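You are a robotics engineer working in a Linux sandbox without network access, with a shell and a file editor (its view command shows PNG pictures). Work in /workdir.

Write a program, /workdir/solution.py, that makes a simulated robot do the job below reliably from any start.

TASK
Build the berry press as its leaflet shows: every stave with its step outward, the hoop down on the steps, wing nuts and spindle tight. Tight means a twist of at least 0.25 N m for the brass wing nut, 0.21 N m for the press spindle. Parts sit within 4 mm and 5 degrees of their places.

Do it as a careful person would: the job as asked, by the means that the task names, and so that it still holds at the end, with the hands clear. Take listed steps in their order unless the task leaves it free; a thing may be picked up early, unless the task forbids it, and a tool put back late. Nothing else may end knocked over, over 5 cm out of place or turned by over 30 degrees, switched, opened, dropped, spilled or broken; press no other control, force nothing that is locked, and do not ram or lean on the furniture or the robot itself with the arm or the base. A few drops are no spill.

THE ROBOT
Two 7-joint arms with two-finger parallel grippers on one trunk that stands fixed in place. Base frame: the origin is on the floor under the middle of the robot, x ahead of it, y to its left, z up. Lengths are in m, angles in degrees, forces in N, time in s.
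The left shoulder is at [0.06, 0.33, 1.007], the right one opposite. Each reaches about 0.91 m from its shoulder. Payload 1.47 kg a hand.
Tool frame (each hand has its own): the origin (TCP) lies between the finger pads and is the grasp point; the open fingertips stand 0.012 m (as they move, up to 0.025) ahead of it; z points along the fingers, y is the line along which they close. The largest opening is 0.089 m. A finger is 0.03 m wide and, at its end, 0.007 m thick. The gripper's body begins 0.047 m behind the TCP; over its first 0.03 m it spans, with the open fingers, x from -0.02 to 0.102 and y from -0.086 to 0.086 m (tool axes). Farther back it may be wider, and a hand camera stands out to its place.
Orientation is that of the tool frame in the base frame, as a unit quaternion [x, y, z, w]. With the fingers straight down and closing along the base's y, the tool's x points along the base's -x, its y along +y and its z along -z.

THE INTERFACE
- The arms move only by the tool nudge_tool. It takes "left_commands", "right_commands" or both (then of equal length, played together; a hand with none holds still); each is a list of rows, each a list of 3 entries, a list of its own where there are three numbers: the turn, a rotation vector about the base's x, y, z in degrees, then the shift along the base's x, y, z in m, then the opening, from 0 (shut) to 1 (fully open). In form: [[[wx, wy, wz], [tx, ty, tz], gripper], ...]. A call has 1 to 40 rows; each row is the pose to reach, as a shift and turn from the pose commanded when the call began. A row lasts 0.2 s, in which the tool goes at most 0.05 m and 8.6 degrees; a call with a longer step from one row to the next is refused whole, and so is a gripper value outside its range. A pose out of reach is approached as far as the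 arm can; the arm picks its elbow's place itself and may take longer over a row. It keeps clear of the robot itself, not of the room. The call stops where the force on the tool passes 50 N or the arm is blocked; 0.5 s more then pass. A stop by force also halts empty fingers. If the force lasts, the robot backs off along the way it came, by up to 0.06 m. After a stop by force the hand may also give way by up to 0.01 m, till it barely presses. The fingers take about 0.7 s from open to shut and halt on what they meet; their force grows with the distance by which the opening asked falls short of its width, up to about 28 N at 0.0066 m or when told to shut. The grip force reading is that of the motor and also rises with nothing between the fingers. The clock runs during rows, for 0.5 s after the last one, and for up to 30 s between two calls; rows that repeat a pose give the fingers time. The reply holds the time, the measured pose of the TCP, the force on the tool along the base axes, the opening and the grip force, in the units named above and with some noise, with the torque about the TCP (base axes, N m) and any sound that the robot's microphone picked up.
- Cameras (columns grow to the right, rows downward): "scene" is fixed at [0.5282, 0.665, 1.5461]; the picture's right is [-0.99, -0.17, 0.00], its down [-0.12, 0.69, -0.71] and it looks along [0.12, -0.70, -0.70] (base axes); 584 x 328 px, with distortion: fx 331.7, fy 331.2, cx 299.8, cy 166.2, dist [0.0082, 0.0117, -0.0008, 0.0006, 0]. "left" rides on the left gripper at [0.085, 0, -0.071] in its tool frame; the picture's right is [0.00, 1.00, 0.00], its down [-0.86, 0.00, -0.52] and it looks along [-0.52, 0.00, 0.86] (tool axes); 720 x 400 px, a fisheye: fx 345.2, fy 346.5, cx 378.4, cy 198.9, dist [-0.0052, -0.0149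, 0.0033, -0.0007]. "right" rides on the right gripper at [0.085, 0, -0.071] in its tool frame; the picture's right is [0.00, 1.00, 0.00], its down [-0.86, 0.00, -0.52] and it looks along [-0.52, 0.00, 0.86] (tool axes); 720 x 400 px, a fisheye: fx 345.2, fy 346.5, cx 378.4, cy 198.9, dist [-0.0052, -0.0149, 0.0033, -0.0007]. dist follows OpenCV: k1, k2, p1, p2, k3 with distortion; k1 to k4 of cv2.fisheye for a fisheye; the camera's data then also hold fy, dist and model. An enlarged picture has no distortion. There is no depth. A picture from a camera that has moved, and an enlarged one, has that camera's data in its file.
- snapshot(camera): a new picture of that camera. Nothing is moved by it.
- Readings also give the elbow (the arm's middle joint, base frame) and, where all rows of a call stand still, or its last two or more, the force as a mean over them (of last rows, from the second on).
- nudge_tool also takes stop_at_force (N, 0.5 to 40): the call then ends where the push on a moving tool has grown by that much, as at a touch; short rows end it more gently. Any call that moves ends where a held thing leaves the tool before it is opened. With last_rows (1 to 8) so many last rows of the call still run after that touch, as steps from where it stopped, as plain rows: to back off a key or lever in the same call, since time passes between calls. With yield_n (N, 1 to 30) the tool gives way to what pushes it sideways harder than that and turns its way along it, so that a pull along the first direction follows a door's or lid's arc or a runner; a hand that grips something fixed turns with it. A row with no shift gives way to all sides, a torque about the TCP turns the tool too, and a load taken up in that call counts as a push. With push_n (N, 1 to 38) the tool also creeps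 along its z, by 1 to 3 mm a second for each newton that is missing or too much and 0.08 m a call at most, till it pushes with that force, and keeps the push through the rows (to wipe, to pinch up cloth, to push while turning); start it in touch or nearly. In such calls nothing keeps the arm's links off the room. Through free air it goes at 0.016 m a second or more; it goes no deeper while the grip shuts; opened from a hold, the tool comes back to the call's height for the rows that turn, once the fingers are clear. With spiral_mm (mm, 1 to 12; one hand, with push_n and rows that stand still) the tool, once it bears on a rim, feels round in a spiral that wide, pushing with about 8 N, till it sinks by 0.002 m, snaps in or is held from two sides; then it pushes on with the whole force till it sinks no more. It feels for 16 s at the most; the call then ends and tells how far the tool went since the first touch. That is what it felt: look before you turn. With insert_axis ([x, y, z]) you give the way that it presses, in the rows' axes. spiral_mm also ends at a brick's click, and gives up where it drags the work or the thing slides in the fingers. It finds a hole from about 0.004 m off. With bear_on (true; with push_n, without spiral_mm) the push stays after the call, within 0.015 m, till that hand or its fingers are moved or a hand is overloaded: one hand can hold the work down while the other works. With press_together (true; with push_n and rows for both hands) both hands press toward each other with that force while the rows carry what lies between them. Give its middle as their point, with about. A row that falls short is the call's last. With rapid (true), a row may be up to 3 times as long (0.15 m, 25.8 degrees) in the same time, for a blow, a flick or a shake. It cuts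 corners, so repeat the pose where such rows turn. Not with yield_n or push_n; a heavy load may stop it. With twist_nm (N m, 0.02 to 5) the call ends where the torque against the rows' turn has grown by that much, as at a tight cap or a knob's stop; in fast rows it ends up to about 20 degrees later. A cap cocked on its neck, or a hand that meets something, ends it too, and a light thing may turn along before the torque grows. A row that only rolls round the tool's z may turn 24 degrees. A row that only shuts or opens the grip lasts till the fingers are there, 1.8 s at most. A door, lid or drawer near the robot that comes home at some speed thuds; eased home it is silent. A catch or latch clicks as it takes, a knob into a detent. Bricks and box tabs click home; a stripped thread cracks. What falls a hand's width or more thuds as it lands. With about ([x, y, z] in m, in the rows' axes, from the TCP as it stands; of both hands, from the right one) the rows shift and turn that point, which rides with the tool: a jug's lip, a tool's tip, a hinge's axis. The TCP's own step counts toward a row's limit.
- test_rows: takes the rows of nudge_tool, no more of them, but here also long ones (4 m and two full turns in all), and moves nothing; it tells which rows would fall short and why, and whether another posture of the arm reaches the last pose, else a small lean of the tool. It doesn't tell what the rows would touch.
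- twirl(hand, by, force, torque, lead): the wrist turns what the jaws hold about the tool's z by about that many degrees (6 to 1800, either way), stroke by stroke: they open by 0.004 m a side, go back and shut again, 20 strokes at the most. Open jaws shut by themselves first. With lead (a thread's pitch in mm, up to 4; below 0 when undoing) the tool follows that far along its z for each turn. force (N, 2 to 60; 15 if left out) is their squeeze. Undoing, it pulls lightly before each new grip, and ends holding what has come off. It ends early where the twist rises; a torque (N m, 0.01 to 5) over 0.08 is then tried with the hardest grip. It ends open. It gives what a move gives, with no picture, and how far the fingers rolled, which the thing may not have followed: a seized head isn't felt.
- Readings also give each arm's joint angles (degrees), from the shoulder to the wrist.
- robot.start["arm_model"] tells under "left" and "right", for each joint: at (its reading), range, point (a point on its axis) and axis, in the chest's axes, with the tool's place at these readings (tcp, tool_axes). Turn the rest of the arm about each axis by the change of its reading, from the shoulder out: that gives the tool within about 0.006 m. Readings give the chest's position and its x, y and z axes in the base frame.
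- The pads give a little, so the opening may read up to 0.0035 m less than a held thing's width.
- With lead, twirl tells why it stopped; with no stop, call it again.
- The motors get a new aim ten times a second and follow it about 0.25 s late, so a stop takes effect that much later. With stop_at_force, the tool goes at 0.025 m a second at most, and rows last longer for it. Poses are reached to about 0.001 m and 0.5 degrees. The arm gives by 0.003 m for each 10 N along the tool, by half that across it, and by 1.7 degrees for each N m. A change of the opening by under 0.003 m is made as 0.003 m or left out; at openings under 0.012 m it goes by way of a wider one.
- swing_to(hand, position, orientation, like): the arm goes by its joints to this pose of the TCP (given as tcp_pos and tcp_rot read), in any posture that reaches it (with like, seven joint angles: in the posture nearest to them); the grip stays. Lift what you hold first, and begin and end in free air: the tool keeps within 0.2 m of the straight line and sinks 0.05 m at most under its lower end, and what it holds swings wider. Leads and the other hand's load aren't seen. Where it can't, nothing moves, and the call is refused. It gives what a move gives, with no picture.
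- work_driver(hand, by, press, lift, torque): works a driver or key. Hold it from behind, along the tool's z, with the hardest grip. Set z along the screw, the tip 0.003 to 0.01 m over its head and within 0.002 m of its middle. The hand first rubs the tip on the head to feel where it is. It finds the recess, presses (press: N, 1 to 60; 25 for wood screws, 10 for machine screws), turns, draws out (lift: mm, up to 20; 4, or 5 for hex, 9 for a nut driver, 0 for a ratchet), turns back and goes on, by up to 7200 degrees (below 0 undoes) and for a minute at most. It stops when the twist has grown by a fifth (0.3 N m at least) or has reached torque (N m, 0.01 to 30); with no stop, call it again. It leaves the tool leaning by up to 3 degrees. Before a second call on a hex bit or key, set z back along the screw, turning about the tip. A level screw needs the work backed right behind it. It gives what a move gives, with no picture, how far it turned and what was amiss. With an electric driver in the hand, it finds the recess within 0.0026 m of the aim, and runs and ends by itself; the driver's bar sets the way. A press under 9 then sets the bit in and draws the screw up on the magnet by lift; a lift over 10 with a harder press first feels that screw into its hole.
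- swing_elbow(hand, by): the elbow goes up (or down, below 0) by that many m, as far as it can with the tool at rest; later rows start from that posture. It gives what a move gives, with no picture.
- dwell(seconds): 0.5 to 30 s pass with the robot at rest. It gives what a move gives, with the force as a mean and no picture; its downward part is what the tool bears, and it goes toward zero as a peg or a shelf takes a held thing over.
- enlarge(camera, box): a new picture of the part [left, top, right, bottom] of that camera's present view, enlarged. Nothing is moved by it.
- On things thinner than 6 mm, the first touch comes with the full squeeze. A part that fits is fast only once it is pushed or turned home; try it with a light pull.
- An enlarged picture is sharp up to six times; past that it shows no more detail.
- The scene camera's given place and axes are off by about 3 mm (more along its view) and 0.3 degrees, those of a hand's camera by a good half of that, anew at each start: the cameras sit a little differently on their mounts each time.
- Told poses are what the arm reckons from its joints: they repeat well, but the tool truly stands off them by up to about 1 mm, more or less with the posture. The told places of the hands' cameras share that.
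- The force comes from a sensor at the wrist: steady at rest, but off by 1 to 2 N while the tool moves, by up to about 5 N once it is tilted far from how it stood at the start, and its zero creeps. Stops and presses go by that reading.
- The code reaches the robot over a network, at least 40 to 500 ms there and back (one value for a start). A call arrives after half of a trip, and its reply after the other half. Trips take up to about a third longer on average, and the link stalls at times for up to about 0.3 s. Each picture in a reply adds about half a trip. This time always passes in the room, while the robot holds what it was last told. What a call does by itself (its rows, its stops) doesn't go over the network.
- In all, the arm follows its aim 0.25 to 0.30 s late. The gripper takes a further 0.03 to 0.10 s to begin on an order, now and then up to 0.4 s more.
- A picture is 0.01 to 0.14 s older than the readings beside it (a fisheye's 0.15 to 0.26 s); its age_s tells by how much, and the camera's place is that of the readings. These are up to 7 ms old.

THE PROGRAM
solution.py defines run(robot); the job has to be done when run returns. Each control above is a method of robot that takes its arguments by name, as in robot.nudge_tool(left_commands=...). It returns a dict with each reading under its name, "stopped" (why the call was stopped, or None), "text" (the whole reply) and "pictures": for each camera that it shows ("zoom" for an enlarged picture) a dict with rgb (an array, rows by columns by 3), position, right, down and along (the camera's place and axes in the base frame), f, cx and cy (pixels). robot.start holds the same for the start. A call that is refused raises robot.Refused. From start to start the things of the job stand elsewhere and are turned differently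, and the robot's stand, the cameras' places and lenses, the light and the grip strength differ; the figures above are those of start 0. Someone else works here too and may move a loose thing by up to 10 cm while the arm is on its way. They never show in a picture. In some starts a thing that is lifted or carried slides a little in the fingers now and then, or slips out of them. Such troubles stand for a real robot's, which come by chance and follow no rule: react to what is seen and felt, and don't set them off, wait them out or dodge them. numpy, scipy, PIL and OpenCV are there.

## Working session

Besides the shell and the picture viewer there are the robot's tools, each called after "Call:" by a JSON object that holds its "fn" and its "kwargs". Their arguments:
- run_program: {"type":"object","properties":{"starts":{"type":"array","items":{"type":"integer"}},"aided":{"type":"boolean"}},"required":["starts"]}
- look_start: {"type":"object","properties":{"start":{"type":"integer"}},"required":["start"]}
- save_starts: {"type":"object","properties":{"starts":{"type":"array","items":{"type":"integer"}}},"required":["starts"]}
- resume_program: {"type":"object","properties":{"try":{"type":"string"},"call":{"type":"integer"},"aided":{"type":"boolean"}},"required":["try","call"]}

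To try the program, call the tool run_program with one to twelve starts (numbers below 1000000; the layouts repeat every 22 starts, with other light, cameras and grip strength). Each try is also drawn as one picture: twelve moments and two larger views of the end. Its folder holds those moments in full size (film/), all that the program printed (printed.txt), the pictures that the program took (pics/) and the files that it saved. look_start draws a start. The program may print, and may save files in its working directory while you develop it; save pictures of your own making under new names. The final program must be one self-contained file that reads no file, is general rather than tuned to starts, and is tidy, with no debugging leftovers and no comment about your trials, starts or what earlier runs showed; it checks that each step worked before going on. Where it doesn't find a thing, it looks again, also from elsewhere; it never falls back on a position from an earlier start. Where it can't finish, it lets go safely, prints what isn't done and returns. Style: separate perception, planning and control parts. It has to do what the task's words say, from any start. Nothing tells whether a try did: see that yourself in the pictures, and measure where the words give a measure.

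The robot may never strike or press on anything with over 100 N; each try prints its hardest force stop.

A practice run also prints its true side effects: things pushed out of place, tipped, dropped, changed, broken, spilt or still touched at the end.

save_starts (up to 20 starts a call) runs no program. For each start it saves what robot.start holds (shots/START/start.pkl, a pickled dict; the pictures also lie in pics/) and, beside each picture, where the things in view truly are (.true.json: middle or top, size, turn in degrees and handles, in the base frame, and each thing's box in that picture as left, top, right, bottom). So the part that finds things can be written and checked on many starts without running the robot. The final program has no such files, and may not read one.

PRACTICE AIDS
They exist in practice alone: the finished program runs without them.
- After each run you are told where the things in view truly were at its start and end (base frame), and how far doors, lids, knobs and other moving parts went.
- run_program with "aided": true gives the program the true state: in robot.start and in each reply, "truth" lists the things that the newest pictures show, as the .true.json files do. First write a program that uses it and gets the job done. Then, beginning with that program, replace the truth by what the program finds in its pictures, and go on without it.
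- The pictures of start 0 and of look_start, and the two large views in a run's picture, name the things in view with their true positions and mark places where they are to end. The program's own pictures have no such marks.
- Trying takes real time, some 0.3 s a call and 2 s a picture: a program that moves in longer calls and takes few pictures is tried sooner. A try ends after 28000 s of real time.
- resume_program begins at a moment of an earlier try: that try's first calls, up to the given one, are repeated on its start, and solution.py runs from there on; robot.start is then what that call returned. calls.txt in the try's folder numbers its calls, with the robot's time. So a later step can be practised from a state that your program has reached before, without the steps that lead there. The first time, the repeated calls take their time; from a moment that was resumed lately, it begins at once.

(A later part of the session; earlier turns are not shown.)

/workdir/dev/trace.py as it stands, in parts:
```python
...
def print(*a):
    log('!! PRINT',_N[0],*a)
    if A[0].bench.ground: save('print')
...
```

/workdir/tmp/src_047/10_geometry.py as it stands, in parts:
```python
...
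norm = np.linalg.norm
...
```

View /workdir/runs/048_start475/film.png

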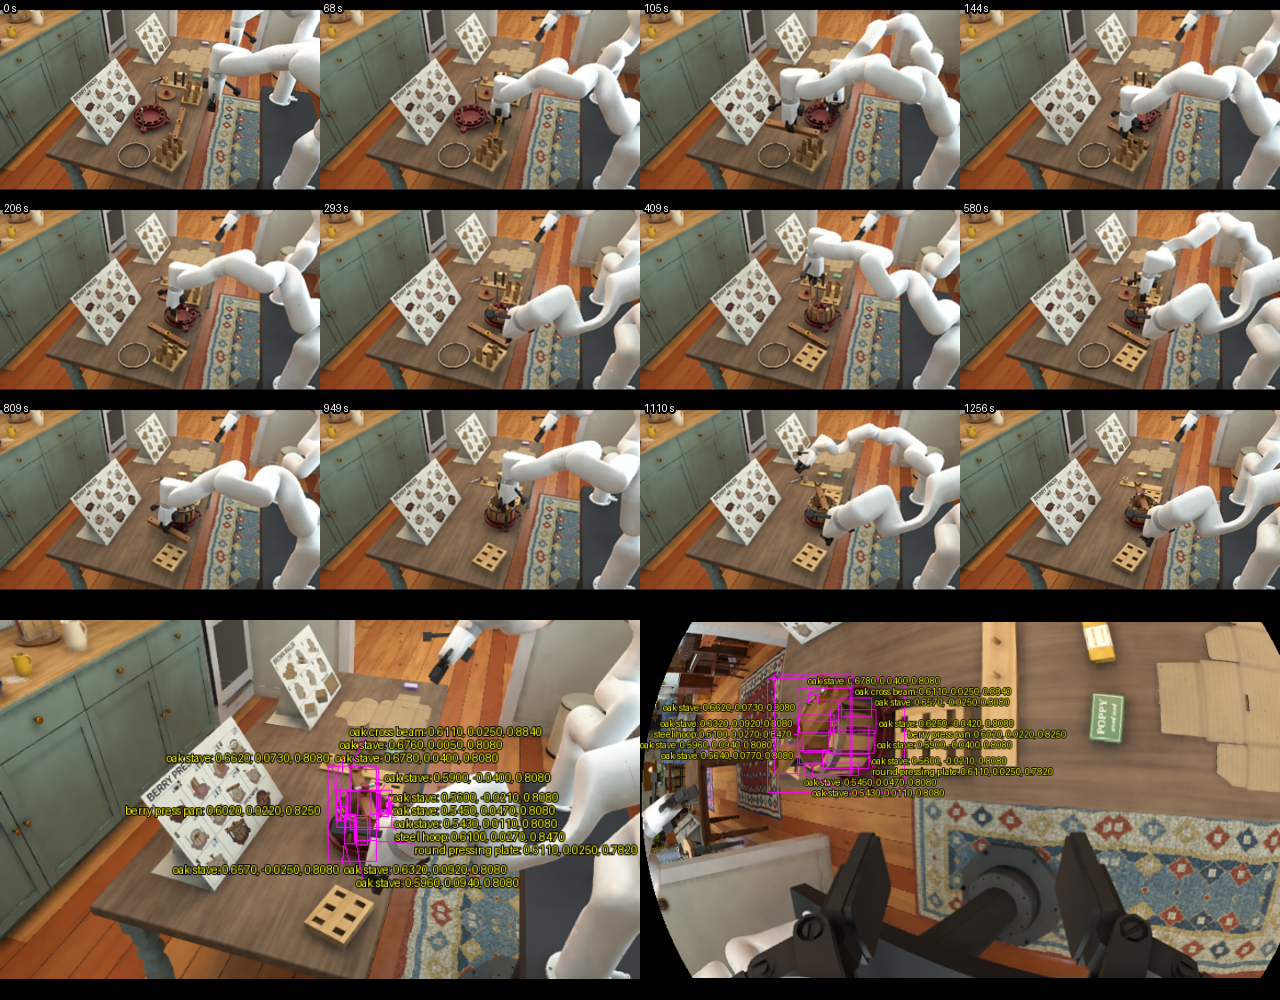

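View /workdir/tmp/m.png

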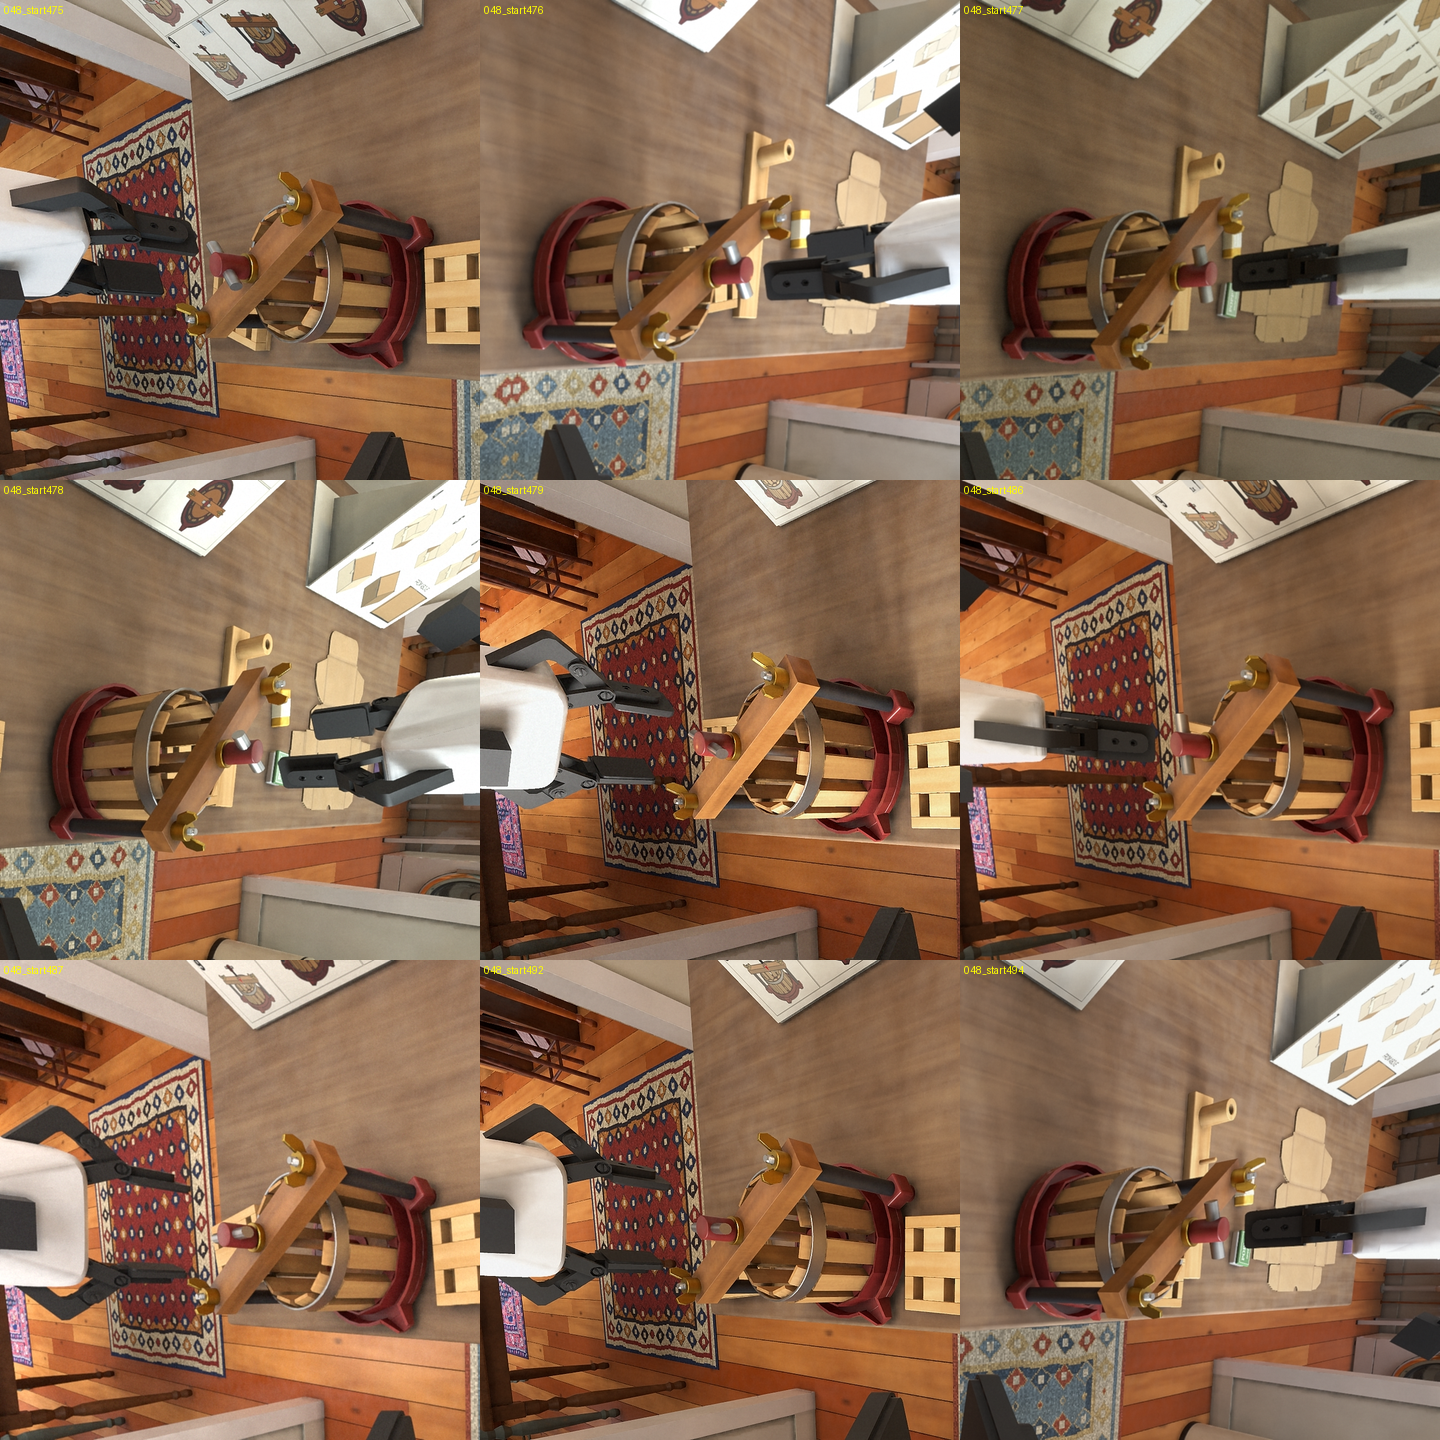

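```bash
cd /workdir && sed -n 1,420p solution.py
```

```text
"""Builds the berry press as its leaflet shows.

The file has five parts: geometry and the shapes of the kit, perception, planning, control, and the job itself.
Lengths are in metres and angles in degrees; a pose is a 4 x 4 matrix.
"""
import collections
import contextlib
import copy
import functools
import itertools

import cv2
import numpy as np
from scipy.spatial import ConvexHull
from scipy.spatial.transform import Rotation

# ======================================================================================================================
# Geometry
# ======================================================================================================================

X, Y, Z = np.eye(3)
MM = 0.001
TABLE = 0.74
norm = np.linalg.norm


def unit(vector):
    return vector / (norm(vector, axis=-1, keepdims=True) + 1e-12)


def turn(vector):
    """Pose that turns about the origin by a rotation vector."""
    pose = np.eye(4)
    pose[:3, :3] = cv2.Rodrigues(np.radians(np.asarray(vector, float)))[0]
    return pose


def shift(vector):
    pose = np.eye(4)
    pose[:3, 3] = vector
    return pose


def frame(origin, y_axis, z_axis):
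    """Pose with the given z axis, and its y axis as near to the given one as can be."""
    z_axis = unit(np.asarray(z_axis, float))
    x_axis = unit(np.cross(y_axis, z_axis))
    pose = shift(origin)
    pose[:3, :3] = np.column_stack([x_axis, np.cross(z_axis, x_axis), z_axis])
    return pose


def inverse(pose):
    back = np.eye(4)
    back[:3, :3] = pose[:3, :3].T
    back[:3, 3] = -pose[:3, 3] @ pose[:3, :3]
    return back


def apply(pose, points):
    return np.asarray(points, float) @ pose[:3, :3].T + pose[:3, 3]


def rotation_between(start, end):
    """Rotation vector, in base axes, that takes one pose's orientation to another's."""
    return Rotation.from_matrix(end[:3, :3] @ start[:3, :3].T).as_rotvec(degrees=True)


def displaced(pose, rotation, offset):
    """The pose turned about its own origin and shifted, both in base axes."""
    moved = turn(rotation) @ pose
    moved[:3, 3] = pose[:3, 3] + offset
    return moved


def interpolate(start, end, step, angle=7.5):
    """Poses from just after `start` up to `end`, no farther apart than the given step and angle."""
    rotation, offset = rotation_between(start, end), end[:3, 3] - start[:3, 3]
    count = int(max(norm(offset) / step, norm(rotation) / angle)) + 1
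    return [displaced(start, rotation * k / count, offset * k / count) for k in range(1, count + 1)]


def apart(first, second):
    return norm(first[:3, 3] - second[:3, 3])


def lifted(pose, height):
    return shift(Z * height) @ pose


def bearing(angle):
    return np.array([np.cos(np.radians(angle)), np.sin(np.radians(angle)), 0.0])


def heading(vector):
    return np.degrees(np.arctan2(vector[1], vector[0]))


def angle_between(first, second):
    return np.degrees(np.arccos(np.clip(unit(first) @ unit(second), -1, 1)))


def wrapped(angle, period=360):
    return (angle + period / 2) % period - period / 2


def ramp(value, zero, one):
    return np.clip((value - zero) / (one - zero), 0, 1)


def is_upright(pose):
    return abs(pose[2, 2]) > 0.9995


def levelled(pose):
    """The pose with its z axis set upright."""
    return frame(pose[:3, 3], pose[:3, 1], Z)


def circle(radius, z=0.0, sides=32, phase=0.0):
    angles = np.radians(phase + np.arange(sides) * 360 / sides)
    return np.column_stack([radius * np.cos(angles), radius * np.sin(angles), np.full(sides, z)])


def lathe(*profile):
    """Corners of a round body about the z axis, from (radius, z) pairs."""
    return np.vstack([circle(radius, z) for radius, z in profile])


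def cylinder(radius, low, high):
    return lathe((radius, low), (radius, high))


def box(xs, ys, zs):
    return np.array(list(itertools.product(xs, ys, zs)), float)


def wall(inner, outer, low, high, sides, phase=0.0):
    """The convex pieces of a ring about the z axis."""
    rings = [circle(radius, z, sides, phase) for radius in (inner, outer) for z in (low, high)]
    return [np.vstack([ring[[k - 1, k]] for ring in rings]) for k in range(sides)]


def disc(radius):
    return cv2.getStructuringElement(cv2.MORPH_ELLIPSE, (2 * radius + 1,) * 2)


def in_line(centres, radii, points, eye):
    """For each of some balls, which of the points lie on a line of sight that goes through it."""
    toward = centres - eye
    return (toward ** 2).sum(1)[:, None] - (toward @ unit(points - eye).T) ** 2 < radii[:, None] ** 2


class Solid:
    """A convex body: its face planes, its edges with the normals on either side, and its surface triangles."""

    def __init__(self, corners):
        hull = ConvexHull(corners)
        self.corners = corners[hull.vertices]
        self.centre = self.corners.mean(0)
        self.radius = norm(self.corners - self.centre, axis=1).max()
        self.planes = hull.equations[np.unique(hull.equations.round(6), axis=0, return_index=True)[1]]
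        self.triangles = corners[hull.simplices]
        self.edges = []
        normals = hull.equations[:, :3]
        for face, neighbours in enumerate(hull.neighbors):
            for corner, other in enumerate(neighbours):
                if face < other and normals[face] @ normals[other] < 0.9999:
                    start, end = corners[np.delete(hull.simplices[face], corner)]
                    self.edges.append((start, end, normals[face], normals[other]))

    def distance(self, points):
        return (points @ self.planes[:, :3].T + self.planes[:, 3]).max(1)

    def hides(self, points, eye, margin):
        """Whether the body, grown by the margin, lies between each point and the eye."""
        at_point = points @ self.planes[:, :3].T + self.planes[:, 3] - margin
        slope = self.planes[:, :3] @ eye + self.planes[:, 3] - margin - at_point
        crossing = -at_point / np.where(slope == 0, 1e-12, slope)
        enter = np.where(slope < 0, crossing, 0).max(1)
        leave = np.where(slope >= 0, crossing, 1).min(1)
        return np.maximum(enter, 0) < np.minimum(leave, 1)


class Shape:
    """A rigid part: convex bodies plus marks, which are closed outlines on a face. Sizes are given in millimetres.

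    `points` are spaced along its edges for matching with pictures, `skin` over its surface for keeping clear of it.
    Bodies listed as `plain` take up room but show no edge worth matching.
    """

    def __init__(self, bodies, marks=(), plain=(), spacing=3.0, pores=2.0):
        self.pieces = bodies, marks, plain
        self.solids = [Solid(np.asarray(corners, float) * MM) for corners in [*bodies, *plain]]
        samples = []
        for solid in self.solids[:len(bodies)]:
            own = np.vstack([self._sample(*edge, spacing * MM) for edge in solid.edges])
            for other in self.solids:
                if other is not solid:
                    own = own[other.distance(own[:, :3]) > 1e-5]
            samples.append(own)
        for outline, facing in marks:
            samples += [self._sample(start * MM, end * MM, facing, np.zeros(3), spacing * MM)
                        for start, end in zip(outline, np.roll(outline, -1, 0))]
        self.points, self.tangents, self.normals, self.other_normals = np.split(np.vstack(samples), 4, axis=1)
        self.sharp = (self.normals * self.other_normals).sum(1) < 0.8
        self.corners = np.vstack([solid.corners for solid in self.solids])
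        self.centres = np.array([solid.centre for solid in self.solids])
        self.radii = np.array([solid.radius for solid in self.solids])
        self.middle = (self.corners.min(0) + self.corners.max(0)) / 2
        self.radius = norm(self.corners - self.middle, axis=1).max()
        self.skin = self._cover(pores * MM)

    @staticmethod
    def _sample(start, end, normal, other_normal, spacing):
        count = max(1, int(round(norm(end - start) / spacing)))
        points = start + (np.arange(count)[:, None] + 0.5) / count * (end - start)
        return np.hstack([points, np.tile([*unit(end - start), *normal, *other_normal], (count, 1))])

    def _cover(self, spacing):
        points = [self.corners]
        for a, b, c in np.vstack([solid.triangles for solid in self.solids]):
            steps = np.linspace(0, 1, int(max(norm(b - a), norm(c - a)) / spacing) + 2)
            u, v = (grid.reshape(-1, 1) for grid in np.meshgrid(steps, steps))
            points.append((a + u * (b - a) + v * (c - a))[(u + v)[:, 0] < 1.001])
        points = np.vstack(points)
        return points[np.unique(np.round(points / spacing) @ [1, 1e3, 1e6], return_index=True)[1]]

    def joined(self, other, offset):
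        """This shape with another one fixed to it at an offset."""
        bodies, marks, plain = self.pieces
        more_bodies, more_marks, _ = other.pieces
        return Shape([*bodies, *(body + offset / MM for body in more_bodies)],
                     [*marks, *((outline + offset / MM, facing) for outline, facing in more_marks)], plain)

    def distance(self, points):
        return np.min([solid.distance(points) for solid in self.solids], axis=0)

    def contains(self, points):
        """Whether any of the points lies inside."""
        near = (points ** 2).sum(1) - 2 * self.centres @ points.T < (self.radii ** 2 - (self.centres ** 2).sum(1))[:, None]
        return any((solid.distance(points[within]) < 0).any() for solid, within in zip(self.solids, near))

    def outline(self, eye):
        """Which edge points make a contour or a crease for an eye in the part's frame."""
        sight = eye - self.points
        first, second = (self.normals * sight).sum(1) > 0, (self.other_normals * sight).sum(1) > 0
        seen = np.flatnonzero((first != second) | (self.sharp & first))
        return seen[~self.hides(self.points[seen], eye, -0.05 * MM)]

    def hides(self, points, eye, margin):
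        hidden = np.zeros(len(points), bool)
        behind = in_line(self.centres, self.radii + 2 * abs(margin), points, eye)
        for k in np.flatnonzero(behind.any(1)):
            near = behind[k] & ~hidden
            if near.any() and self.solids[k].distance(eye[None])[0] > margin:
                hidden[near] = self.solids[k].hides(points[near], eye, margin)
        return hidden


# ======================================================================================================================
# The kit and the gripper (the shapes are given in millimetres)
# ======================================================================================================================

Grip = collections.namedtuple("Grip", "point line width cost")


class Kind:
    """A kind of part.

    `paint` pairs colours with points inside the part that show them. `rests` are the pitch and roll of the other ways
    in which it can lie. It looks the same every `period` degrees about its z axis (0: it is round). Each of its `grips`
    is the point between the pads, the line along which they close, the part's width there, and a cost.
    The `frail` grips will do to move it about the table, but not to fit it.
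    """

    def __init__(self, name, shape, paint, period=360, rests=(), grips=(), frail=(), flips=False):
        self.name, self.shape, self.period = name, shape, period
        self.paint = [(colour, np.asarray(points, float) * MM) for colour, points in paint]
        self.rests = [self.resting(turn(X * pitch) @ turn(Z * roll)) for pitch, roll in [(0, 0), *rests]]
        self.twins = [turn(Z * angle) for angle in range(0, 360, period or 30)]
        if flips:
            self.twins += [shift(2 * shape.middle) @ turn(X * 180) @ twin for twin in self.twins]
        self.grips = [Grip(np.asarray(point, float) * MM, line, width * MM, cost) for point, line, width, cost in [*grips, *frail]]
        self.firm_grips = self.grips[:len(grips)]

    def paint_at(self, pose):
        """The paint as it shows from above: a wooden part that lies on its back hides its fittings."""
        hidden = pose[2, 2] < -0.5 and any(colour == "wood" for colour, _ in self.paint)
        return [("wood" if hidden else colour, points) for colour, points in self.paint]

    def resting(self, turned):
        """The pose on the table, with the middle over the base's origin, of a part that is turned this way."""
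        middle = apply(turned, self.shape.middle)
        return shift([-middle[0], -middle[1], TABLE - apply(turned, self.shape.corners)[:, 2].min()]) @ turned


def dotted(start, end, count=6):
    return np.linspace(start, end, count)


def pan_kind():
    """Origin on the table under its middle; the rods stand on the x axis, the spout points along -y."""
    corner = 1 / np.cos(np.radians(15))
    dish = [cylinder(99, 0, 12), *wall(58.3 * corner, 80.6 * corner, 12, 37.7, 12), *wall(96, 100, 12, 29.3, 15, 90)]
    lugs = [box((side * 94, side * 125.6), (-13.5, 13.5), (6, 27.9)) for side in (-1, 1)]
    rods = [cylinder(4, 27.9, 147) + X * side * 112 for side in (-1, 1)]
    threads = [lathe((3.7, 147), (3.7, 169.8), (2.8, 171)) + X * side * 112 for side in (-1, 1)]
    spout = np.vstack([box((-21, 21), [-92], (6, 28)), box((-11, 11), [-119], (6, 17))])
    wedge = np.array([[63.3, -2.7, 37.7], [77.7, -6.5, 37.7], [77.7, 6.5, 37.7], [63.3, 2.7, 37.7]])
    marks = [circle(radius * corner, 37.7, 12) for radius in (58.3, 80.6)] + [circle(radius, 29.3, 30, 90) for radius in (94.8, 99.2)]
    marks += [apply(turn(Z * angle), wedge) for angle in range(0, 360, 30)]
    shape = Shape([*lugs, *threads], [(mark, Z) for mark in marks], [*dish, spout, *rods], spacing=4)
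    return Kind("pan", shape, [("red", circle(90, 25, 12)), ("red", box((-5, 0, 5), (-109, -113), [15]))],
                grips=[(bearing(angle) * 69.4 + Z * 34, bearing(angle), 22.5, 0) for angle in range(15, 360, 30)])


def stave_kind():
    """Origin in the middle of its foot; the step faces +y."""
    lower = np.vstack([box((-11, 11), (-5.7, 5.7), [0]), box((-12.5, 12.5), (-7, 7), (3, 83))])
    upper = np.vstack([box((-12.5, 12.5), (-7, 1), (83, 93)), box((-12.5, 12.5), (-7, -3.5), [105])])
    grips = [(Z * height, line, width, cost + extra) for height, cost in ((71, 0), (52, 1), (30, 4), (8, 5))
             for line, width, extra in ((Y, 14, 0), (X, 25, 2))]
    return Kind("stave", Shape([lower, upper]), [("wood", dotted([0, 0, 35], [0, -4, 98]))],
                rests=[(90, roll) for roll in (0, 180, 90, -90)], grips=[*grips, ([0, -3, 95], X, 25, 7)])


def rack_kind():
    return Kind("rack", Shape([box((-55, 55), (-70, 70), (0, 23.5))], spacing=4), [("wood", box((-48, 0, 48), (-62, 0, 62), [21]))], 180)


def hoop_kind():
    marks = [(circle(radius, z, 96), facing) for radius in (72, 74.5) for z, facing in ((16, Z), (0, -Z))]
    shape = Shape([], marks, wall(72.5, 75, 0.2, 15.8, 24, 7.5), spacing=5)
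    return Kind("hoop", shape, [("steel", circle(73.2, 15.5, 24))], 0, grips=[([73.2, 0, 12], X, 3, 0)])


def plate_kind():
    shape = Shape([cylinder(56.8, 0, 14), cylinder(22, 14, 18), cylinder(12, 18, 51.7)])
    return Kind("plate", shape, [("red", dotted(Z * 18, Z * 50)), ("wood", circle(42, 13, 10))], 0, [(140, 0)],
                [(Z * 34, Y, 24, 0), (Z * 46, Y, 24, 0.8)], frail=[([0, 45, 7], Z, 14, 8)])


def tube_kind():
    shape = Shape([cylinder(8.85, 0, 101)], [(circle(5.6, 101, 24), Z), (circle(5.6, 0, 24), -Z)])
    grips = [(Z * height, Y, 18, cost) for height, cost in ((72, 0), (88, 0.8), (50, 3))]
    return Kind("tube", shape, [("black", dotted(Z * 18, Z * 88, 8))], 0, [(90, 0)], grips, flips=True)


def board_kind():
    """The board with the pegs on which the tubes stand."""
    bodies = [box((-145, 145), (-28, 28), (0, 10)), cylinder(16, 10, 48) + X * 110.5]
    shape = Shape(bodies, [(circle(7.7, 48, 16) + X * 110.5, Z)], [cylinder(3.5, 10, 34) + X * x for x in (-14.7, 40.2)], spacing=4)
    return Kind("board", shape, [("pale", box((-135, -70, 0, 70, 135), (-19, 19), [9]))])


def beam_kind():
    """Origin in the middle of its underside, its length along x."""
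    marks = [(circle(8.7, 28, 24), Z), *((circle(4.65, 22, 16) + X * side * 112, Z) for side in (-1, 1))]
    shape = Shape([box((-127.8, 127.8), (-16, 16), (0, 22)), cylinder(14.8, 22, 28)], marks, spacing=4)
    paint = [("wood", box((-122, -90, -50, 50, 90, 122), (-7, 7), [18])), ("brass", circle(12, 27, 8))]
    grips = [(Z * 13, Y, 32, 0), ([40, 0, 13], Y, 32, 8), (Z * 18.5, Y, 32, 8)]
    return Kind("beam", shape, paint, 180, [(90, 0), (177, 90)], grips, frail=[(Z * 14, Z, 28, 2), (Z * 5, Y, 32, 8)])


def nut_kind():
    """Origin in the middle of its seat, the wings along x."""
    wing = [(8, 3), (19, 8), (22.7, 16), (21.2, 23), (15.2, 23), (8, 13)]
    wings = [[(side * x, y, z) for x, z in wing for y in (-2, 2)] for side in (-1, 1)]
    shape = Shape([cylinder(9.9, 0, 13), *wings], [(circle(4.15, 13, 16), Z), (circle(4.15, 0, 16), -Z)], spacing=1.5)
    paint = [("brass", [*circle(7, 8, 6), *box((-14, 14), [0], [12]), *box((-18, 18), [0], [18])])]
    grips = [(Z * 8.5, bearing(90 + skew), 20, abs(skew) / 15) for skew in (0, -12, 12, -24, 24)]
    frail = [(Z * 16, X, 45.7, 3), *((Z * 16, bearing(skew), 44.6, 5) for skew in (-19.5, 19.5))]
    frail += [([16, 0, 19], Y, 4, 6), ([27, 0, 16], Y, 4, 6)]
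    return Kind("wing nut", shape, paint, 180, [(90, 19.5), (90, -19.5), (128, 0)], grips, frail)


def spindle_kind():
    """Origin under its head, the shaft down the z axis, the tommy bar along x."""
    tommy = cylinder(5, -29, 29)[:, ::-1] + Z * 18
    pin = lathe((5.8, -30), (5.8, -80), (3.8, -83))
    shape = Shape([cylinder(11.8, 0, 25.5), tommy, cylinder(6.7, -30, 0), pin], spacing=2)
    paint = [("red", box((-6, 6), [0], (5, 12, 20))), ("steel", [*dotted(Z * -35, Z * -76), *box((-25, -18, 18, 25), [0], [18])])]
    grips = [(Z * 16, Y, 23.6, 0), *((Z * -22, bearing(skew), 13.6, 0) for skew in (0, -12, 12, -24, 24)), (Z * -48, X, 11.6, 3)]
    grips += [(bearing(angle) * 12.5 + Z * 12.7, Z, 25.5, 7) for angle in range(45, 136, 15)]
    return Kind("spindle", shape, paint, 180, [*((85.5, roll) for roll in (0, -8, 8, -16, 16)), (180, 0)], grips)


PAN, STAVE, RACK, HOOP, PLATE = pan_kind(), stave_kind(), rack_kind(), hoop_kind(), plate_kind()
TUBE, BOARD, BEAM, NUT, SPINDLE = tube_kind(), board_kind(), beam_kind(), nut_kind(), spindle_kind()
PARTS_LIST = {PAN: 1, STAVE: 12, HOOP: 1, PLATE: 1, TUBE: 2, BEAM: 1, NUT: 2, SPINDLE: 1}
SMALL_PARTS = PARTS_LIST.keys() - {PAN}
BOARD_TOP, RACK_TOP, PAN_TOP, BASKET_TOP, BEAM_TOP = np.array([10, 23.5, 37.7, 121.5, 151]) * MM
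RODS = box((-112, 112), [0], [0]) * MM
POCKET_RADIUS = 69.3 * MM
RACK_SLOTS = box((-28, 28), (-48, 0, 48), [7.7]) * MM

Seat = collections.namedtuple("Seat", "name kind pose entry gap", defaults=[0.0])
Thread = collections.namedtuple("Thread", "pitch twist")
THREADS = {NUT: Thread(1.25 * MM, 0.25), SPINDLE: Thread(2 * MM, 0.21)}


def leaflet_seats():
    """Where each part goes in the pan's frame, in the leaflet's order.

    A part first meets the press at `entry` above its place, and is let go at `gap` above it.
    """
    pockets = [turn(Z * (15 + 30 * k)) @ shift([0, POCKET_RADIUS, 0.0165]) for k in range(12)]
    return [*(Seat(f"stave {k + 1}", STAVE, pose, 0.0215) for k, pose in enumerate(pockets)),
            Seat("hoop", HOOP, shift(Z * 0.0995), 0.03, 0.022),
            Seat("plate", PLATE, shift(Z * 0.0165), 0.105, 0.012),
            *(Seat(f"tube {k + 1}", TUBE, shift(rod + Z * 0.028), 0.143, 0.02) for k, rod in enumerate(RODS)),
            Seat("beam", BEAM, shift(Z * 0.129), 0.042),
            *(Seat(f"wing nut {k + 1}", NUT, shift(rod + Z * 0.151), 0.02, 0.008) for k, rod in enumerate(RODS)),
            Seat("spindle", SPINDLE, shift(Z * 0.157), 0.083, 0.048)]


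def sits(part, place, leeway=0.0):
    """Whether a part is in its place, or no more than `leeway` above it."""
    local = inverse(place) @ part.pose
```

```bash
cd /workdir && cat > tmp/chk48.py <<'E'
import numpy as np
D={
475:[(.602,.022,-63),[(.678,.04,-78),(.564,.077,42),(.632,.092,-18),(.545,.047,72),(.596,.094,12),(.662,.073,-48),(.676,.005,-108),(.625,-.042,-168),(.56,-.021,132),(.543,.011,102),(.657,-.025,-137),(.59,-.04,162)],(.61,.027),(.611,.025),(.611,.025,-63)],
476:[(.589,.002,-57),[(.663,.029,-72),(.53,.022,78),(.612,.075,-12),(.546,.054,48),(.576,.074,18),(.644,.059,-43),(.665,-.007,-103),(.619,-.058,-162),(.551,-.043,138),(.531,-.013,108),(.648,-.039,-132),(.583,-.06,168)],(.597,.009),(.598,.008),(.597,.008,-58)],
477:[(.6,-.062,-50),[(.671,-.026,-65),(.579,.007,25),(.614,.013,-5),(.551,-.016,55),(.539,-.05,85),(.648,.001,-35),(.677,-.061,-95),(.637,-.118,-155),(.568,-.112,145),(.545,-.085,115),(.665,-.095,-125),(.601,-.124,175)],(.609,-.056),(.608,-.055),(.608,-.056,-50)],
478:[(.591,-.082,-45),[(.667,-.076,-90),(.538,-.041,60),(.598,-.007,0),(.658,-.042,-60),(.563,-.016,29),(.633,-.016,-30),(.528,-.076,90),(.632,-.136,-150),(.563,-.136,150),(.538,-.11,120),(.658,-.111,-120),(.598,-.145,180)],(.599,-.077),(.598,-.076),(.598,-.076,-45)],
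479:[(.595,.057,-59),[(.536,.079,76),(.584,.128,16),(.652,.111,-45),(.67,.08,-75),(.553,.11,46),(.62,.128,-14),(.67,.044,-104),(.621,-.005,-164),(.554,.012,136),(.536,.043,106),(.652,.013,-135),(.586,-.006,166)],(.604,.062),(.603,.06),(.604,.061,-59)],
492:[(.594,.05,-59),[(.535,.071,76),(.583,.122,16),(.65,.105,-44),(.669,.075,-74),(.552,.103,46),(.619,.123,-14),(.67,.039,-104),(.622,-.011,-164),(.554,.006,136),(.536,.036,106),(.652,.008,-134),(.586,-.012,166)],(.602,.056),(.603,.055),(.603,.055,-59)],
486:[(.593,.034,-60),[(.668,.057,-75),(.552,.088,45),(.619,.105,-15),(.534,.057,75),(.583,.106,15),(.65,.087,-45),(.668,.021,-105),(.619,-.028,-165),(.552,-.01,135),(.534,.021,104),(.65,-.01,-135),(.583,-.028,165)],(.602,.039),(.602,.039),(.601,.039,-60)],
487:[(.597,.016,-57),[(.554,.067,48),(.584,.087,18),(.651,.072,-42),(.671,.042,-72),(.537,.036,78),(.62,.088,-12),(.672,.006,-102),(.626,-.045,-162),(.558,-.03,138),(.539,0,108),(.656,-.026,-132),(.59,-.047,168)],(.605,.022),(.604,.02),(.605,.02,-57)],
494:[(.591,-.058,-55),[(.664,-.029,-70),(.53,-.041,81),(.611,.015,-10),(.546,-.009,50),(.575,.012,20),(.643,0,-40),(.667,-.065,-100),(.623,-.118,-160),(.554,-.106,140),(.533,-.077,110),(.652,-.097,-130),(.587,-.121,170)],(.598,-.052),(.597,-.053),(.599,-.054,-55)],
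}
b=lambda a:np.array([np.cos(np.radians(a)),np.sin(np.radians(a))])
w=lambda a:(a+180)%360-180
for s,(p,st,h,pl,bm) in D.items():
    c=np.array(p[:2])+0.0098*b(p[2]+90)
    es,ea,used=[],[],set()
    for x,y,a in st:
        ks=[np.linalg.norm(c+0.0693*b(p[2]+15+30*k+90)-[x,y]) for k in range(12)]
        k=int(np.argmin(ks));used.add(k);es.append(ks[k]);ea.append(abs(w(a-(p[2]+15+30*k))))
    f=lambda q:round(1e3*np.linalg.norm(c-q[:2]),1)
    print(s,'pockets',len(used),'stave max mm',round(1e3*max(es),1),'deg',max(ea),'hoop',f(h),'plate',f(pl),'beam',f(bm),abs(bm[2]-p[2]))
E
python tmp/chk48.py
```

```text
475 pockets 12 stave max mm 1.3 deg 1 hoop 0.9 plate 1.5 beam 1.5 0
476 pockets 12 stave max mm 1.2 deg 1 hoop 1.7 plate 1.0 beam 0.7 1
477 pockets 12 stave max mm 0.9 deg 0 hoop 1.5 plate 0.9 beam 0.6 0
478 pockets 12 stave max mm 1.6 deg 1 hoop 2.2 plate 0.9 beam 0.9 0
479 pockets 12 stave max mm 1.6 deg 1 hoop 0.6 plate 2.1 beam 1.2 0
492 pockets 12 stave max mm 1.1 deg 0 hoop 1.0 plate 0.6 beam 0.6 0
486 pockets 12 stave max mm 1.0 deg 1 hoop 0.5 plate 0.5 beam 0.5 0
487 pockets 12 stave max mm 1.4 deg 0 hoop 0.7 plate 1.8 beam 1.4 0
494 pockets 12 stave max mm 1.3 deg 1 hoop 1.1 plate 2.1 beam 1.6 0
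```

```bash
cd /workdir && sed -n 2040,2426p solution.py
```

```text
        pan, others = self.pan.at(before), [thing for thing in self.things if thing is not self.pan]
        score = fit_pose(pan, [view], others, 4 * MM, slack, frame(pan.middle, pan.middle - view.eye, Z))
        if score > LEAST_AGREEMENT:
            self.pan.pose = pan.pose
        nudged = [displaced(before, Z * yaw, [x, y, 0]) for x, y, yaw in box(*[np.linspace(-0.012, 0.012, 5)] * 2, (-5, 0, 5))]
        if score < 0.7 and not level and best_fit(pan, nudged, [view], others, slack) > max(score + 0.12, 0.72):
            self.pan.pose = pan.pose
        self.follow_pan()
        return score

    def watch(self, hand):
        """Views of the press from the hand that works at it and, from the side, from the other one."""
        view, other = hand.look(), self.hands[hand is self.hands[0]]
        self.register(view)
        side = other.look(np.vstack([apply(self.pan.pose, PAN.shape.corners), hand.pose[:3, 3]]))
        side.fingers.append(hand.gripper)
        return [view, side] if align(side, self.pan, self.things) > LEAST_AGREEMENT else [view]

    def measure(self, hand, views):
        """Finds how the load sits in a hand; returns whether that is much as it was thought to be."""
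        part, before = hand.load, hand.load.pose
        fit_held(part, hand.pose, hand.opening, views, self.things, inverse(hand.grasp.tool))
        if part.kind is STAVE and len(views) > 1:
            tell_ends(part, views, self.things, 12)
        hand.hold = inverse(hand.pose) @ part.pose
        return norm(apply(part.pose - before, part.shape.corners), axis=1).max() < 5 * MM


class Handler:
    """Takes parts up, puts them down, and recovers from setbacks."""

    ATTEMPTS = 18
    EASY = 6

    def __init__(self, bench):
        self.bench = bench
        self.part = self.origin = None
        self.shunned = []

    def persist(self, step, *arguments):
        """Repeats a step till it reports success; after a setback, the part in question is put down and found again."""
        setback = None
        for attempt in range(self.ATTEMPTS):
            try:
                if setback and self.part:
                    self.recover(setback, thorough=attempt % 3 == 2)
                setback = None
                if step(*arguments):
                    self.shunned.clear()
                    return
            except Setback as error:
                setback = error
                print(f"Setback: {setback}.")
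        raise Impasse(setback or "a step did not come off")

    def recover(self, setback, thorough):
        for hand in self.bench.hands:
            if hand.load is self.part:
                self.put_aside(hand)
        places = setback.places or [self.part.middle]
        if self.origin is not None:
            self.part.pose, self.origin = self.origin, None
        self.bench.locate(self.part, places, 0.75 if thorough else SURE)

    def plan(self, part, ends, entry, arms=None):
        planner = GraspPlanner(self.bench.relief(part), arms or self.bench.arms, part.kind, entry, part.kind.firm_grips)
        return planner.best([part.pose], ends, self.shunned)

    def choose(self, parts, ends, entry):
        """The first of some parts that has an easy transfer, else the one with the least hard, and that transfer."""
        best = parts[0], None
        for part in parts:
            transfer = self.plan(part, ends, entry)
            if transfer and transfer.cost < self.EASY:
                return part, transfer
            if transfer and (best[1] is None or transfer.cost < best[1].cost - 1):
                best = part, transfer
        return best

    def close_in(self, hand, part, pose, opening=0.0):
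        """Takes an open hand to a pose near a part, and makes sure of how that lies: from two sides unless it is upright."""
        hand.width, views = max(0.06, opening), []
        sideways = unit(pose[:3, 1] * [1, 1, 0])
        aside = shift(sideways * np.copysign(0.07, sideways @ hand.arm.inward(pose)) + Z * 0.03) @ pose
        for stop in [pose] if is_upright(part.pose) else [aside, pose]:
            self.bench.travel(hand, stop)
            if hand.tangled:
                self.bench.travel(hand, stop)
            views.append(hand.look(apply(part.pose, part.shape.corners)))
        if refit(part, views, self.bench.things) < LEAST_AGREEMENT + 0.12 * (part.kind is NUT):
            raise Setback(f"the {part.kind.name} is not where it was")

    def sight(self, hand, part, transfer):
        """Takes a close look at a part that is to be grasped; returns the tool pose for that."""
        grasp, planned = transfer.grasp, transfer.start @ transfer.grasp.tool
        self.shunned.append(planned)
        self.close_in(hand, part, planned @ transfer.approach, grasp.opening)
        change, pads = part.pose @ inverse(self.origin), apply(planned, Z * 0.015)
        tool = (shift(apply(change, pads)) @ turn(Z * (heading((change @ planned)[:3, 1]) - heading(planned[:3, 1])))
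                @ shift(-pads) @ planned)
        if apart(tool, planned) > 3 * MM or norm(rotation_between(self.origin, part.pose)) > 4:
            room = self.bench.relief(part).clearance(apply(tool, hand_points(grasp.width, grasp.opening)))
            tipped = angle_between(change[:3, 2], Z) > 15 and is_upright(self.origin)
            if tipped or not (room and hand.arm.reaches(tool) and is_sound(part.shape, inverse(tool) @ part.pose, grasp.width)):
                self.part = None
                raise Setback(f"the {part.kind.name} needs another grasp")
        part.pose = change @ transfer.start
        return tool

    def grasp(self, part, transfer):
        """Closes a hand on a part; returns that hand. A part that rolls up between the fingers is let settle there first."""
        self.part, self.origin = part, part.pose
        hand, grasp = self.bench.use(transfer.arm), transfer.grasp
        tool = self.sight(hand, part, transfer)
        hand.width = grasp.opening
        before = tool @ transfer.approach
        hand.move_over(before)
        hand.move(before, tool, step=0.005, stop_at_force=7)
        if apart(hand.pose, tool) > 3.5 * MM or not -4.5 * MM < hand.grip(0) - grasp.width < 2.8 * MM:
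            hand.grip(min(grasp.opening, hand.opening + 5 * MM))
            hand.release(grasp.opening, transfer.approach)
            raise Setback(f"the fingers did not get round the {part.kind.name}")
        self.shunned.pop()
        hand.load, hand.grasp = part, grasp
        hand.hold = shift(apply(inverse(hand.pose), tool[:3, 3]) * [1, 0, 1]) @ inverse(tool) @ part.pose
        return hand

    def take(self, part, transfer):
        """Lifts a part; one that sticks or slides toward the fingertips is set back."""
        hand = self.grasp(part, transfer)
        start, opening = hand.aim, hand.opening
        if hand.move(lifted(start, 0.04), step=0.01) or hand.opening < opening - 3 * MM:
            hand.feel(start, 4)
            hand.release(transfer.grasp.opening, transfer.approach)
            raise Setback(f"the {part.kind.name} did not come along")
        return hand

    def let_go(self, hand, retreat):
        """Lets go of a load; of the spindle widely where there is room, lest its bar come down on the fingers."""
        self.origin, wide = None, 0.07
        roomy = (hand.load and hand.load.kind is SPINDLE
                 and self.bench.relief(hand.load).clearance(apply(hand.pose, hand_points(wide, wide))))
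        hand.release(wide if roomy else hand.grasp.opening, retreat)

    def put_down(self, hand, end, retreat):
        self.bench.travel(hand, lifted(end, HOVER) @ inverse(hand.hold))
        if not self.bench.measure(hand, [hand.look()]):
            self.bench.travel(hand, lifted(end, HOVER) @ inverse(hand.hold))
        tool = end @ inverse(hand.hold)
        hand.feel(tool, 4, beyond=0.012)
        self.let_go(hand, retreat)

    def put_aside(self, hand):
        """Leaves the load of a hand on a free spot of the table: steadily, else as it is held, else with the fingers down."""
        self.part, kind = hand.load, hand.load.kind
        relief = self.bench.relief(hand.load)
        planner, grasp = GraspPlanner(relief, [hand.arm], kind, HOVER), hand.grasp._replace(tool=inverse(hand.hold))
        rests = [*steady_rests(kind), kind.resting(self.part.pose), kind.resting(tool_pose(Z * 0) @ hand.hold)]
        for drop, rest, margin in itertools.product((0, 0.008, 0.025), rests, (12, 5)):
            poses = sum(resting_places(self.part, rest, relief, hand.arm, 8, margin), [])
            end = planner.best_end(hand.arm, grasp, [lifted(pose, drop) @ twin for pose in poses for twin in kind.twins])
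            if end is not None:
                return self.put_down(hand, end, shift(-Z * GraspPlanner.VIEWING))
        raise Impasse(f"there is no room to put the {kind.name} down")

    def ferry(self, part, ends, entry):
        """Moves a part that cannot go straight to its place to where it is easier to take, or else one that crowds it."""
        bench, moved = self.bench, part
        transfer = plan_ferry(bench.relief(part), bench.arms, part, ends, entry, self.shunned)
        for other in bench.loose():
            if not transfer and other is not part and other.kind in SMALL_PARTS and gap_between(other, part) < 0.025:
                moved, transfer = other, plan_removal(bench.relief(other), bench.arms, other, part)
        if transfer:
            self.put_down(self.take(moved, transfer), transfer.end, transfer.retreat)
        else:
            self.push(part)
        bench.locate(self.part, [self.part.middle])

    def push(self, part):
        """Pushes a part that cannot be grasped where it lies into the open."""
        self.part, self.origin = part, part.pose
        plan = plan_push(self.bench.relief(part), self.bench.arms, part, self.shunned)
        if plan is None:
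            raise Setback(f"there is no way to take the {part.kind.name}")
        arm, start, end = plan
        hand = self.bench.use(arm)
        self.close_in(hand, part, tool_pose(part.middle + Z * 0.07, heading((end - start)[:3, 3])))
        self.origin = None
        self.shunned.append(shift(part.middle))
        hand.grip(0)
        self.bench.travel(hand, lifted(start, 0.045))
        if hand.feel(start, 5) < 4 * MM:
            hand.move(lifted(end, (hand.aim - start)[2, 3]), step=0.005, stop_at_force=5, yield_n=4)
        hand.move(lifted(hand.aim, 0.035), step=0.01)
        part.pose = shift((end - start)[:3, 3]) @ part.pose


class Assembly:
    """Goes through the steps of the leaflet."""

    def __init__(self, robot):
        self.bench = Bench(robot)
        self.handler = Handler(self.bench)
        self.seats = self.bench.seats
        self.pulls = 0

    def build(self):
        self.bench.take_stock()
        for step in (self.lift_beam, self.draw_pan_near, self.lay_beam_aside):
            self.handler.persist(step)
        self.seats[:12] = self.farthest_first(self.seats[:6]) + self.farthest_first(self.seats[6:12])
        while self.seats:
            self.handler.persist(self.install, self.seats[0])
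            if self.seats[0].kind in THREADS:
                self.handler.persist(self.tighten, self.seats[0], self.handler.part)
            self.seats.pop(0)

    def withdraw(self):
        """Puts down what is still held and takes both hands clear."""
        for hand in self.bench.hands * 2 if self.bench.ground else ():
            with contextlib.suppress(Setback, Impasse):
                if hand.load:
                    self.handler.put_aside(hand)
            with contextlib.suppress(Setback):
                self.bench.travel(hand, self.bench.rest_pose(hand))

    def lift_beam(self):
        """Holds the beam out of the pan's way."""
        beam = self.bench.loose(BEAM)[0]
        for arm in self.bench.arms:
            transfer = self.handler.plan(beam, [beam.pose], 0.06, [arm])
            if transfer:
                hand = self.handler.take(beam, transfer)
                self.bench.travel(hand, tool_pose([0.68, 0.31 * arm.sign, 0.92], 0 if abs(heading(hand.pose[:3, 0])) < 150 else 180))
                break
        return True

    def draw_pan_near(self):
        """Gives the pan a pull toward where the hands reach all of it; returns True once none is needed."""
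        bench, pan = self.bench, self.bench.pan
        hand = next(hand for hand in bench.hands[::-1] if not hand.load)
        relief = bench.relief(pan, *(other.load for other in bench.hands))
        pull = DragPlanner(relief, bench.arms, pan, bench.loose(STAVE)).best(hand.arm)
        if pull is None or self.pulls == 3:
            return True
        transfer, way = pull
        self.handler.grasp(pan, transfer)
        self.pulls += 1
        with contextlib.suppress(Setback):
            hand.drag([pose @ inverse(hand.hold) for pose in way[1:]])
        hand.grasp = hand.grasp._replace(opening=hand.grasp.width + 6 * MM)
        self.handler.let_go(hand, transfer.retreat)
        bench.locate(pan, [pan.middle])
        return False

    def lay_beam_aside(self):
        for hand in self.bench.hands:
            if hand.load:
                self.handler.put_aside(self.bench.use(hand.arm))
                self.bench.locate(self.handler.part, [self.handler.part.middle])
        return True

    def farthest_first(self, seats):
        """The seats of one step of the leaflet, in the order that leaves the hand on their side room to lean toward its shoulder."""
        pan = self.bench.pan.pose
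        arm = max(self.bench.arms, key=lambda arm: arm.sign * sum((pan @ seat.pose - pan)[1, 3] for seat in seats))
        return sorted(seats, key=lambda seat: -norm((pan @ seat.pose)[:3, 3] - arm.shoulder))

    def candidates(self, seat):
        """The loose parts for a seat, the fittest first: each hand serves the seats on its own side."""
        pan, (left, right) = self.bench.pan, self.bench.arms

        def leftness(point):
            return norm(point - right.shoulder) - norm(point - left.shoulder)

        def unfitness(part):
            distance = norm((part.middle - pan.pose[:3, 3])[:2])
            return distance > 0.1, (part.middle[1] > pan.pose[1, 3]) != (match.middle[1] > pan.pose[1, 3]), part.pose[2, 2] < 0.9, distance

        parts = sorted(self.bench.loose(seat.kind), key=lambda part: leftness(part.middle))
        places = [leftness((pan.pose @ other.pose)[:3, 3]) for other in self.seats if other.kind is seat.kind]
        match = parts[sum(place < places[0] for place in places)]
        return sorted(parts, key=unfitness)

    def install(self, seat):
        """Brings a part to its seat, or a stage nearer; returns whether it now sits there."""
        bench, handler = self.bench, self.handler
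        place, parts = bench.pan.pose @ seat.pose, self.candidates(seat)
        if any(self.accept(seat, part) for part in parts):
            return True
        if seat.kind is HOOP and apart(parts[0].pose, place) < 0.02:
            return self.inspect(self.press_down(parts[0]), seat, parts[0])
        twins = [turn(Z * angle) for angle in range(0, 360, 20)] if seat.kind in THREADS else seat.kind.twins
        ends, entry = [lifted(place, seat.gap) @ twin for twin in twins], seat.entry - seat.gap + HOVER
        strayed = norm((parts[0].middle - bench.pan.pose[:3, 3])[:2]) < 0.1
        part, transfer = handler.choose(parts[:1 if strayed else 4], ends, entry)
        if transfer is None:
            handler.ferry(part, ends, entry)
            return False
        hand = handler.take(part, transfer)
        handler.shunned.append(transfer.end @ transfer.grasp.tool)
        end = frame(transfer.end[:3, 3], (handler.shunned[-1] @ hand.hold)[:3, 1], Z) if seat.kind in THREADS else transfer.end
        self.insert(hand, seat, inverse(bench.pan.pose) @ end, entry)
        handler.let_go(hand, transfer.retreat)
        return self.inspect(hand, seat, part)

    def insert(self, hand, seat, place, entry):
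        """Lowers the load of a hand from the height `entry` to a place in the pan's frame."""
        bench = self.bench
        for _ in range(4):
            bench.travel(hand, lifted(bench.pan.pose @ place, entry) @ inverse(hand.hold))
            if not bench.measure(hand, bench.watch(hand)):
                continue
            tool, beyond = bench.pan.pose @ place @ inverse(hand.hold), 5 * MM * (seat.gap < 0.01)
            if bench.relief(hand.load).rise(apply(tool, hand.gripper.shape.skin), 0) > 3 * MM:
                break
            if hand.feel(tool, 5, beyond) < 3.5 * MM:
                return
            if hand.work_in(tool[2, 3], beyond):
                bench.measure(hand, bench.watch(hand))
                if abs(hand.load.pose[2, 2]) > 0.97 and norm((hand.load.pose - bench.pan.pose @ place)[:2, 3]) < 8 * MM:
                    return
            hand.move(lifted(hand.pose, entry - (hand.pose - tool)[2, 3]), step=0.008)
        raise Setback(f"{seat.name} did not go in")

    def inspect(self, hand, seat, part):
        """Looks how a part that was let go over its seat has settled; returns True if it sits there."""
        bench, views = self.bench, self.bench.watch(hand)
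        if (fit_seated(part, bench.pan.pose @ seat.pose, seat.gap + 0.008, views, bench.things) < LEAST_AGREEMENT
                or not self.accept(seat, part)):
            raise Setback(f"{seat.name} is not seen in its place")
        return True

    def accept(self, seat, part):
        """Counts a part as built in if it sits in its seat, or on its thread. The beam then serves as a landmark with the pan."""
        bench = self.bench
        if not sits(part, bench.pan.pose @ seat.pose, seat.gap + 3 * MM if seat.kind in THREADS else 0):
            return False
        self.handler.part, bench.built[part] = part, inverse(bench.pan.pose) @ part.pose
        if seat.kind is BEAM:
            bench.things.remove(part)
            bench.pan.shape = bench.pan.shape.joined(part.shape, seat.pose[:3, 3])
        return True

    def press_down(self, hoop):
        """Presses with shut fingers on the high side of a hoop that has stuck on the staves; returns the hand."""
        self.handler.part = hoop
        rim = max(apply(hoop.pose, circle(0.0775, 0.016)), key=lambda point: point[2])
        poses = [frame(rim + Z * fingertip(0), sign * (rim - hoop.middle), -Z) for sign in (1, -1)]
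        arm, tool = easiest(self.bench.arms, poses)
        hand = self.bench.use(arm)
        hand.grip(0)
        self.bench.travel(hand, lifted(tool, HOVER))
        hand.feel(tool, 15, beyond=0.03)
        hand.move(lifted(hand.aim, 0.06), step=0.02)
        hand.grip(0.06)
        return hand

    def tighten(self, seat, part):
        """Screws a part down from above; returns whether it ended tight on its seat."""
        bench, thread = self.bench, THREADS[seat.kind]
        width, span = seat.kind.grips[0].width, np.ptp(part.shape.corners[:, 0])
        stance = tool_pose(Z * (3.5 * MM + fingertip(width)))
        arm, tool = easiest(bench.arms, [levelled(part.pose) @ twin @ stance for twin in seat.kind.twins])
        hand = bench.use(arm)
        hand.width = span + 10 * MM
        bench.travel(hand, arm.leaned_into_reach(lifted(tool, 0.05), 0.05))
        self.inspect(hand, seat, part)
        place = bench.pan.pose @ seat.pose
        tool = min((levelled(part.pose) @ twin @ stance for twin in seat.kind.twins), key=lambda pose: norm(pose - hand.pose))
        hand.move(lifted(tool, 0.024))
        if hand.feel(tool, 7) > 3.5 * MM:
            raise Setback(f"the fingers did not get round {seat.name}")
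        tight = hand.screw(thread, (place @ stance)[2, 3])
        hand.move(lifted(hand.aim, 0.024), arm.leaned_into_reach(lifted(hand.aim, 0.05), 0.05), step=0.02)
        return self.inspect(hand, seat, part) and tight and sits(part, bench.pan.pose @ seat.pose)


def run(robot):
    assembly = Assembly(robot)
    try:
        assembly.build()
        print("The berry press is built.")
    except (Setback, Impasse) as reason:
        print(f"Stopped, because {reason}. Not done: {', '.join(seat.name for seat in assembly.seats)}.")
    finally:
        assembly.withdraw()
```

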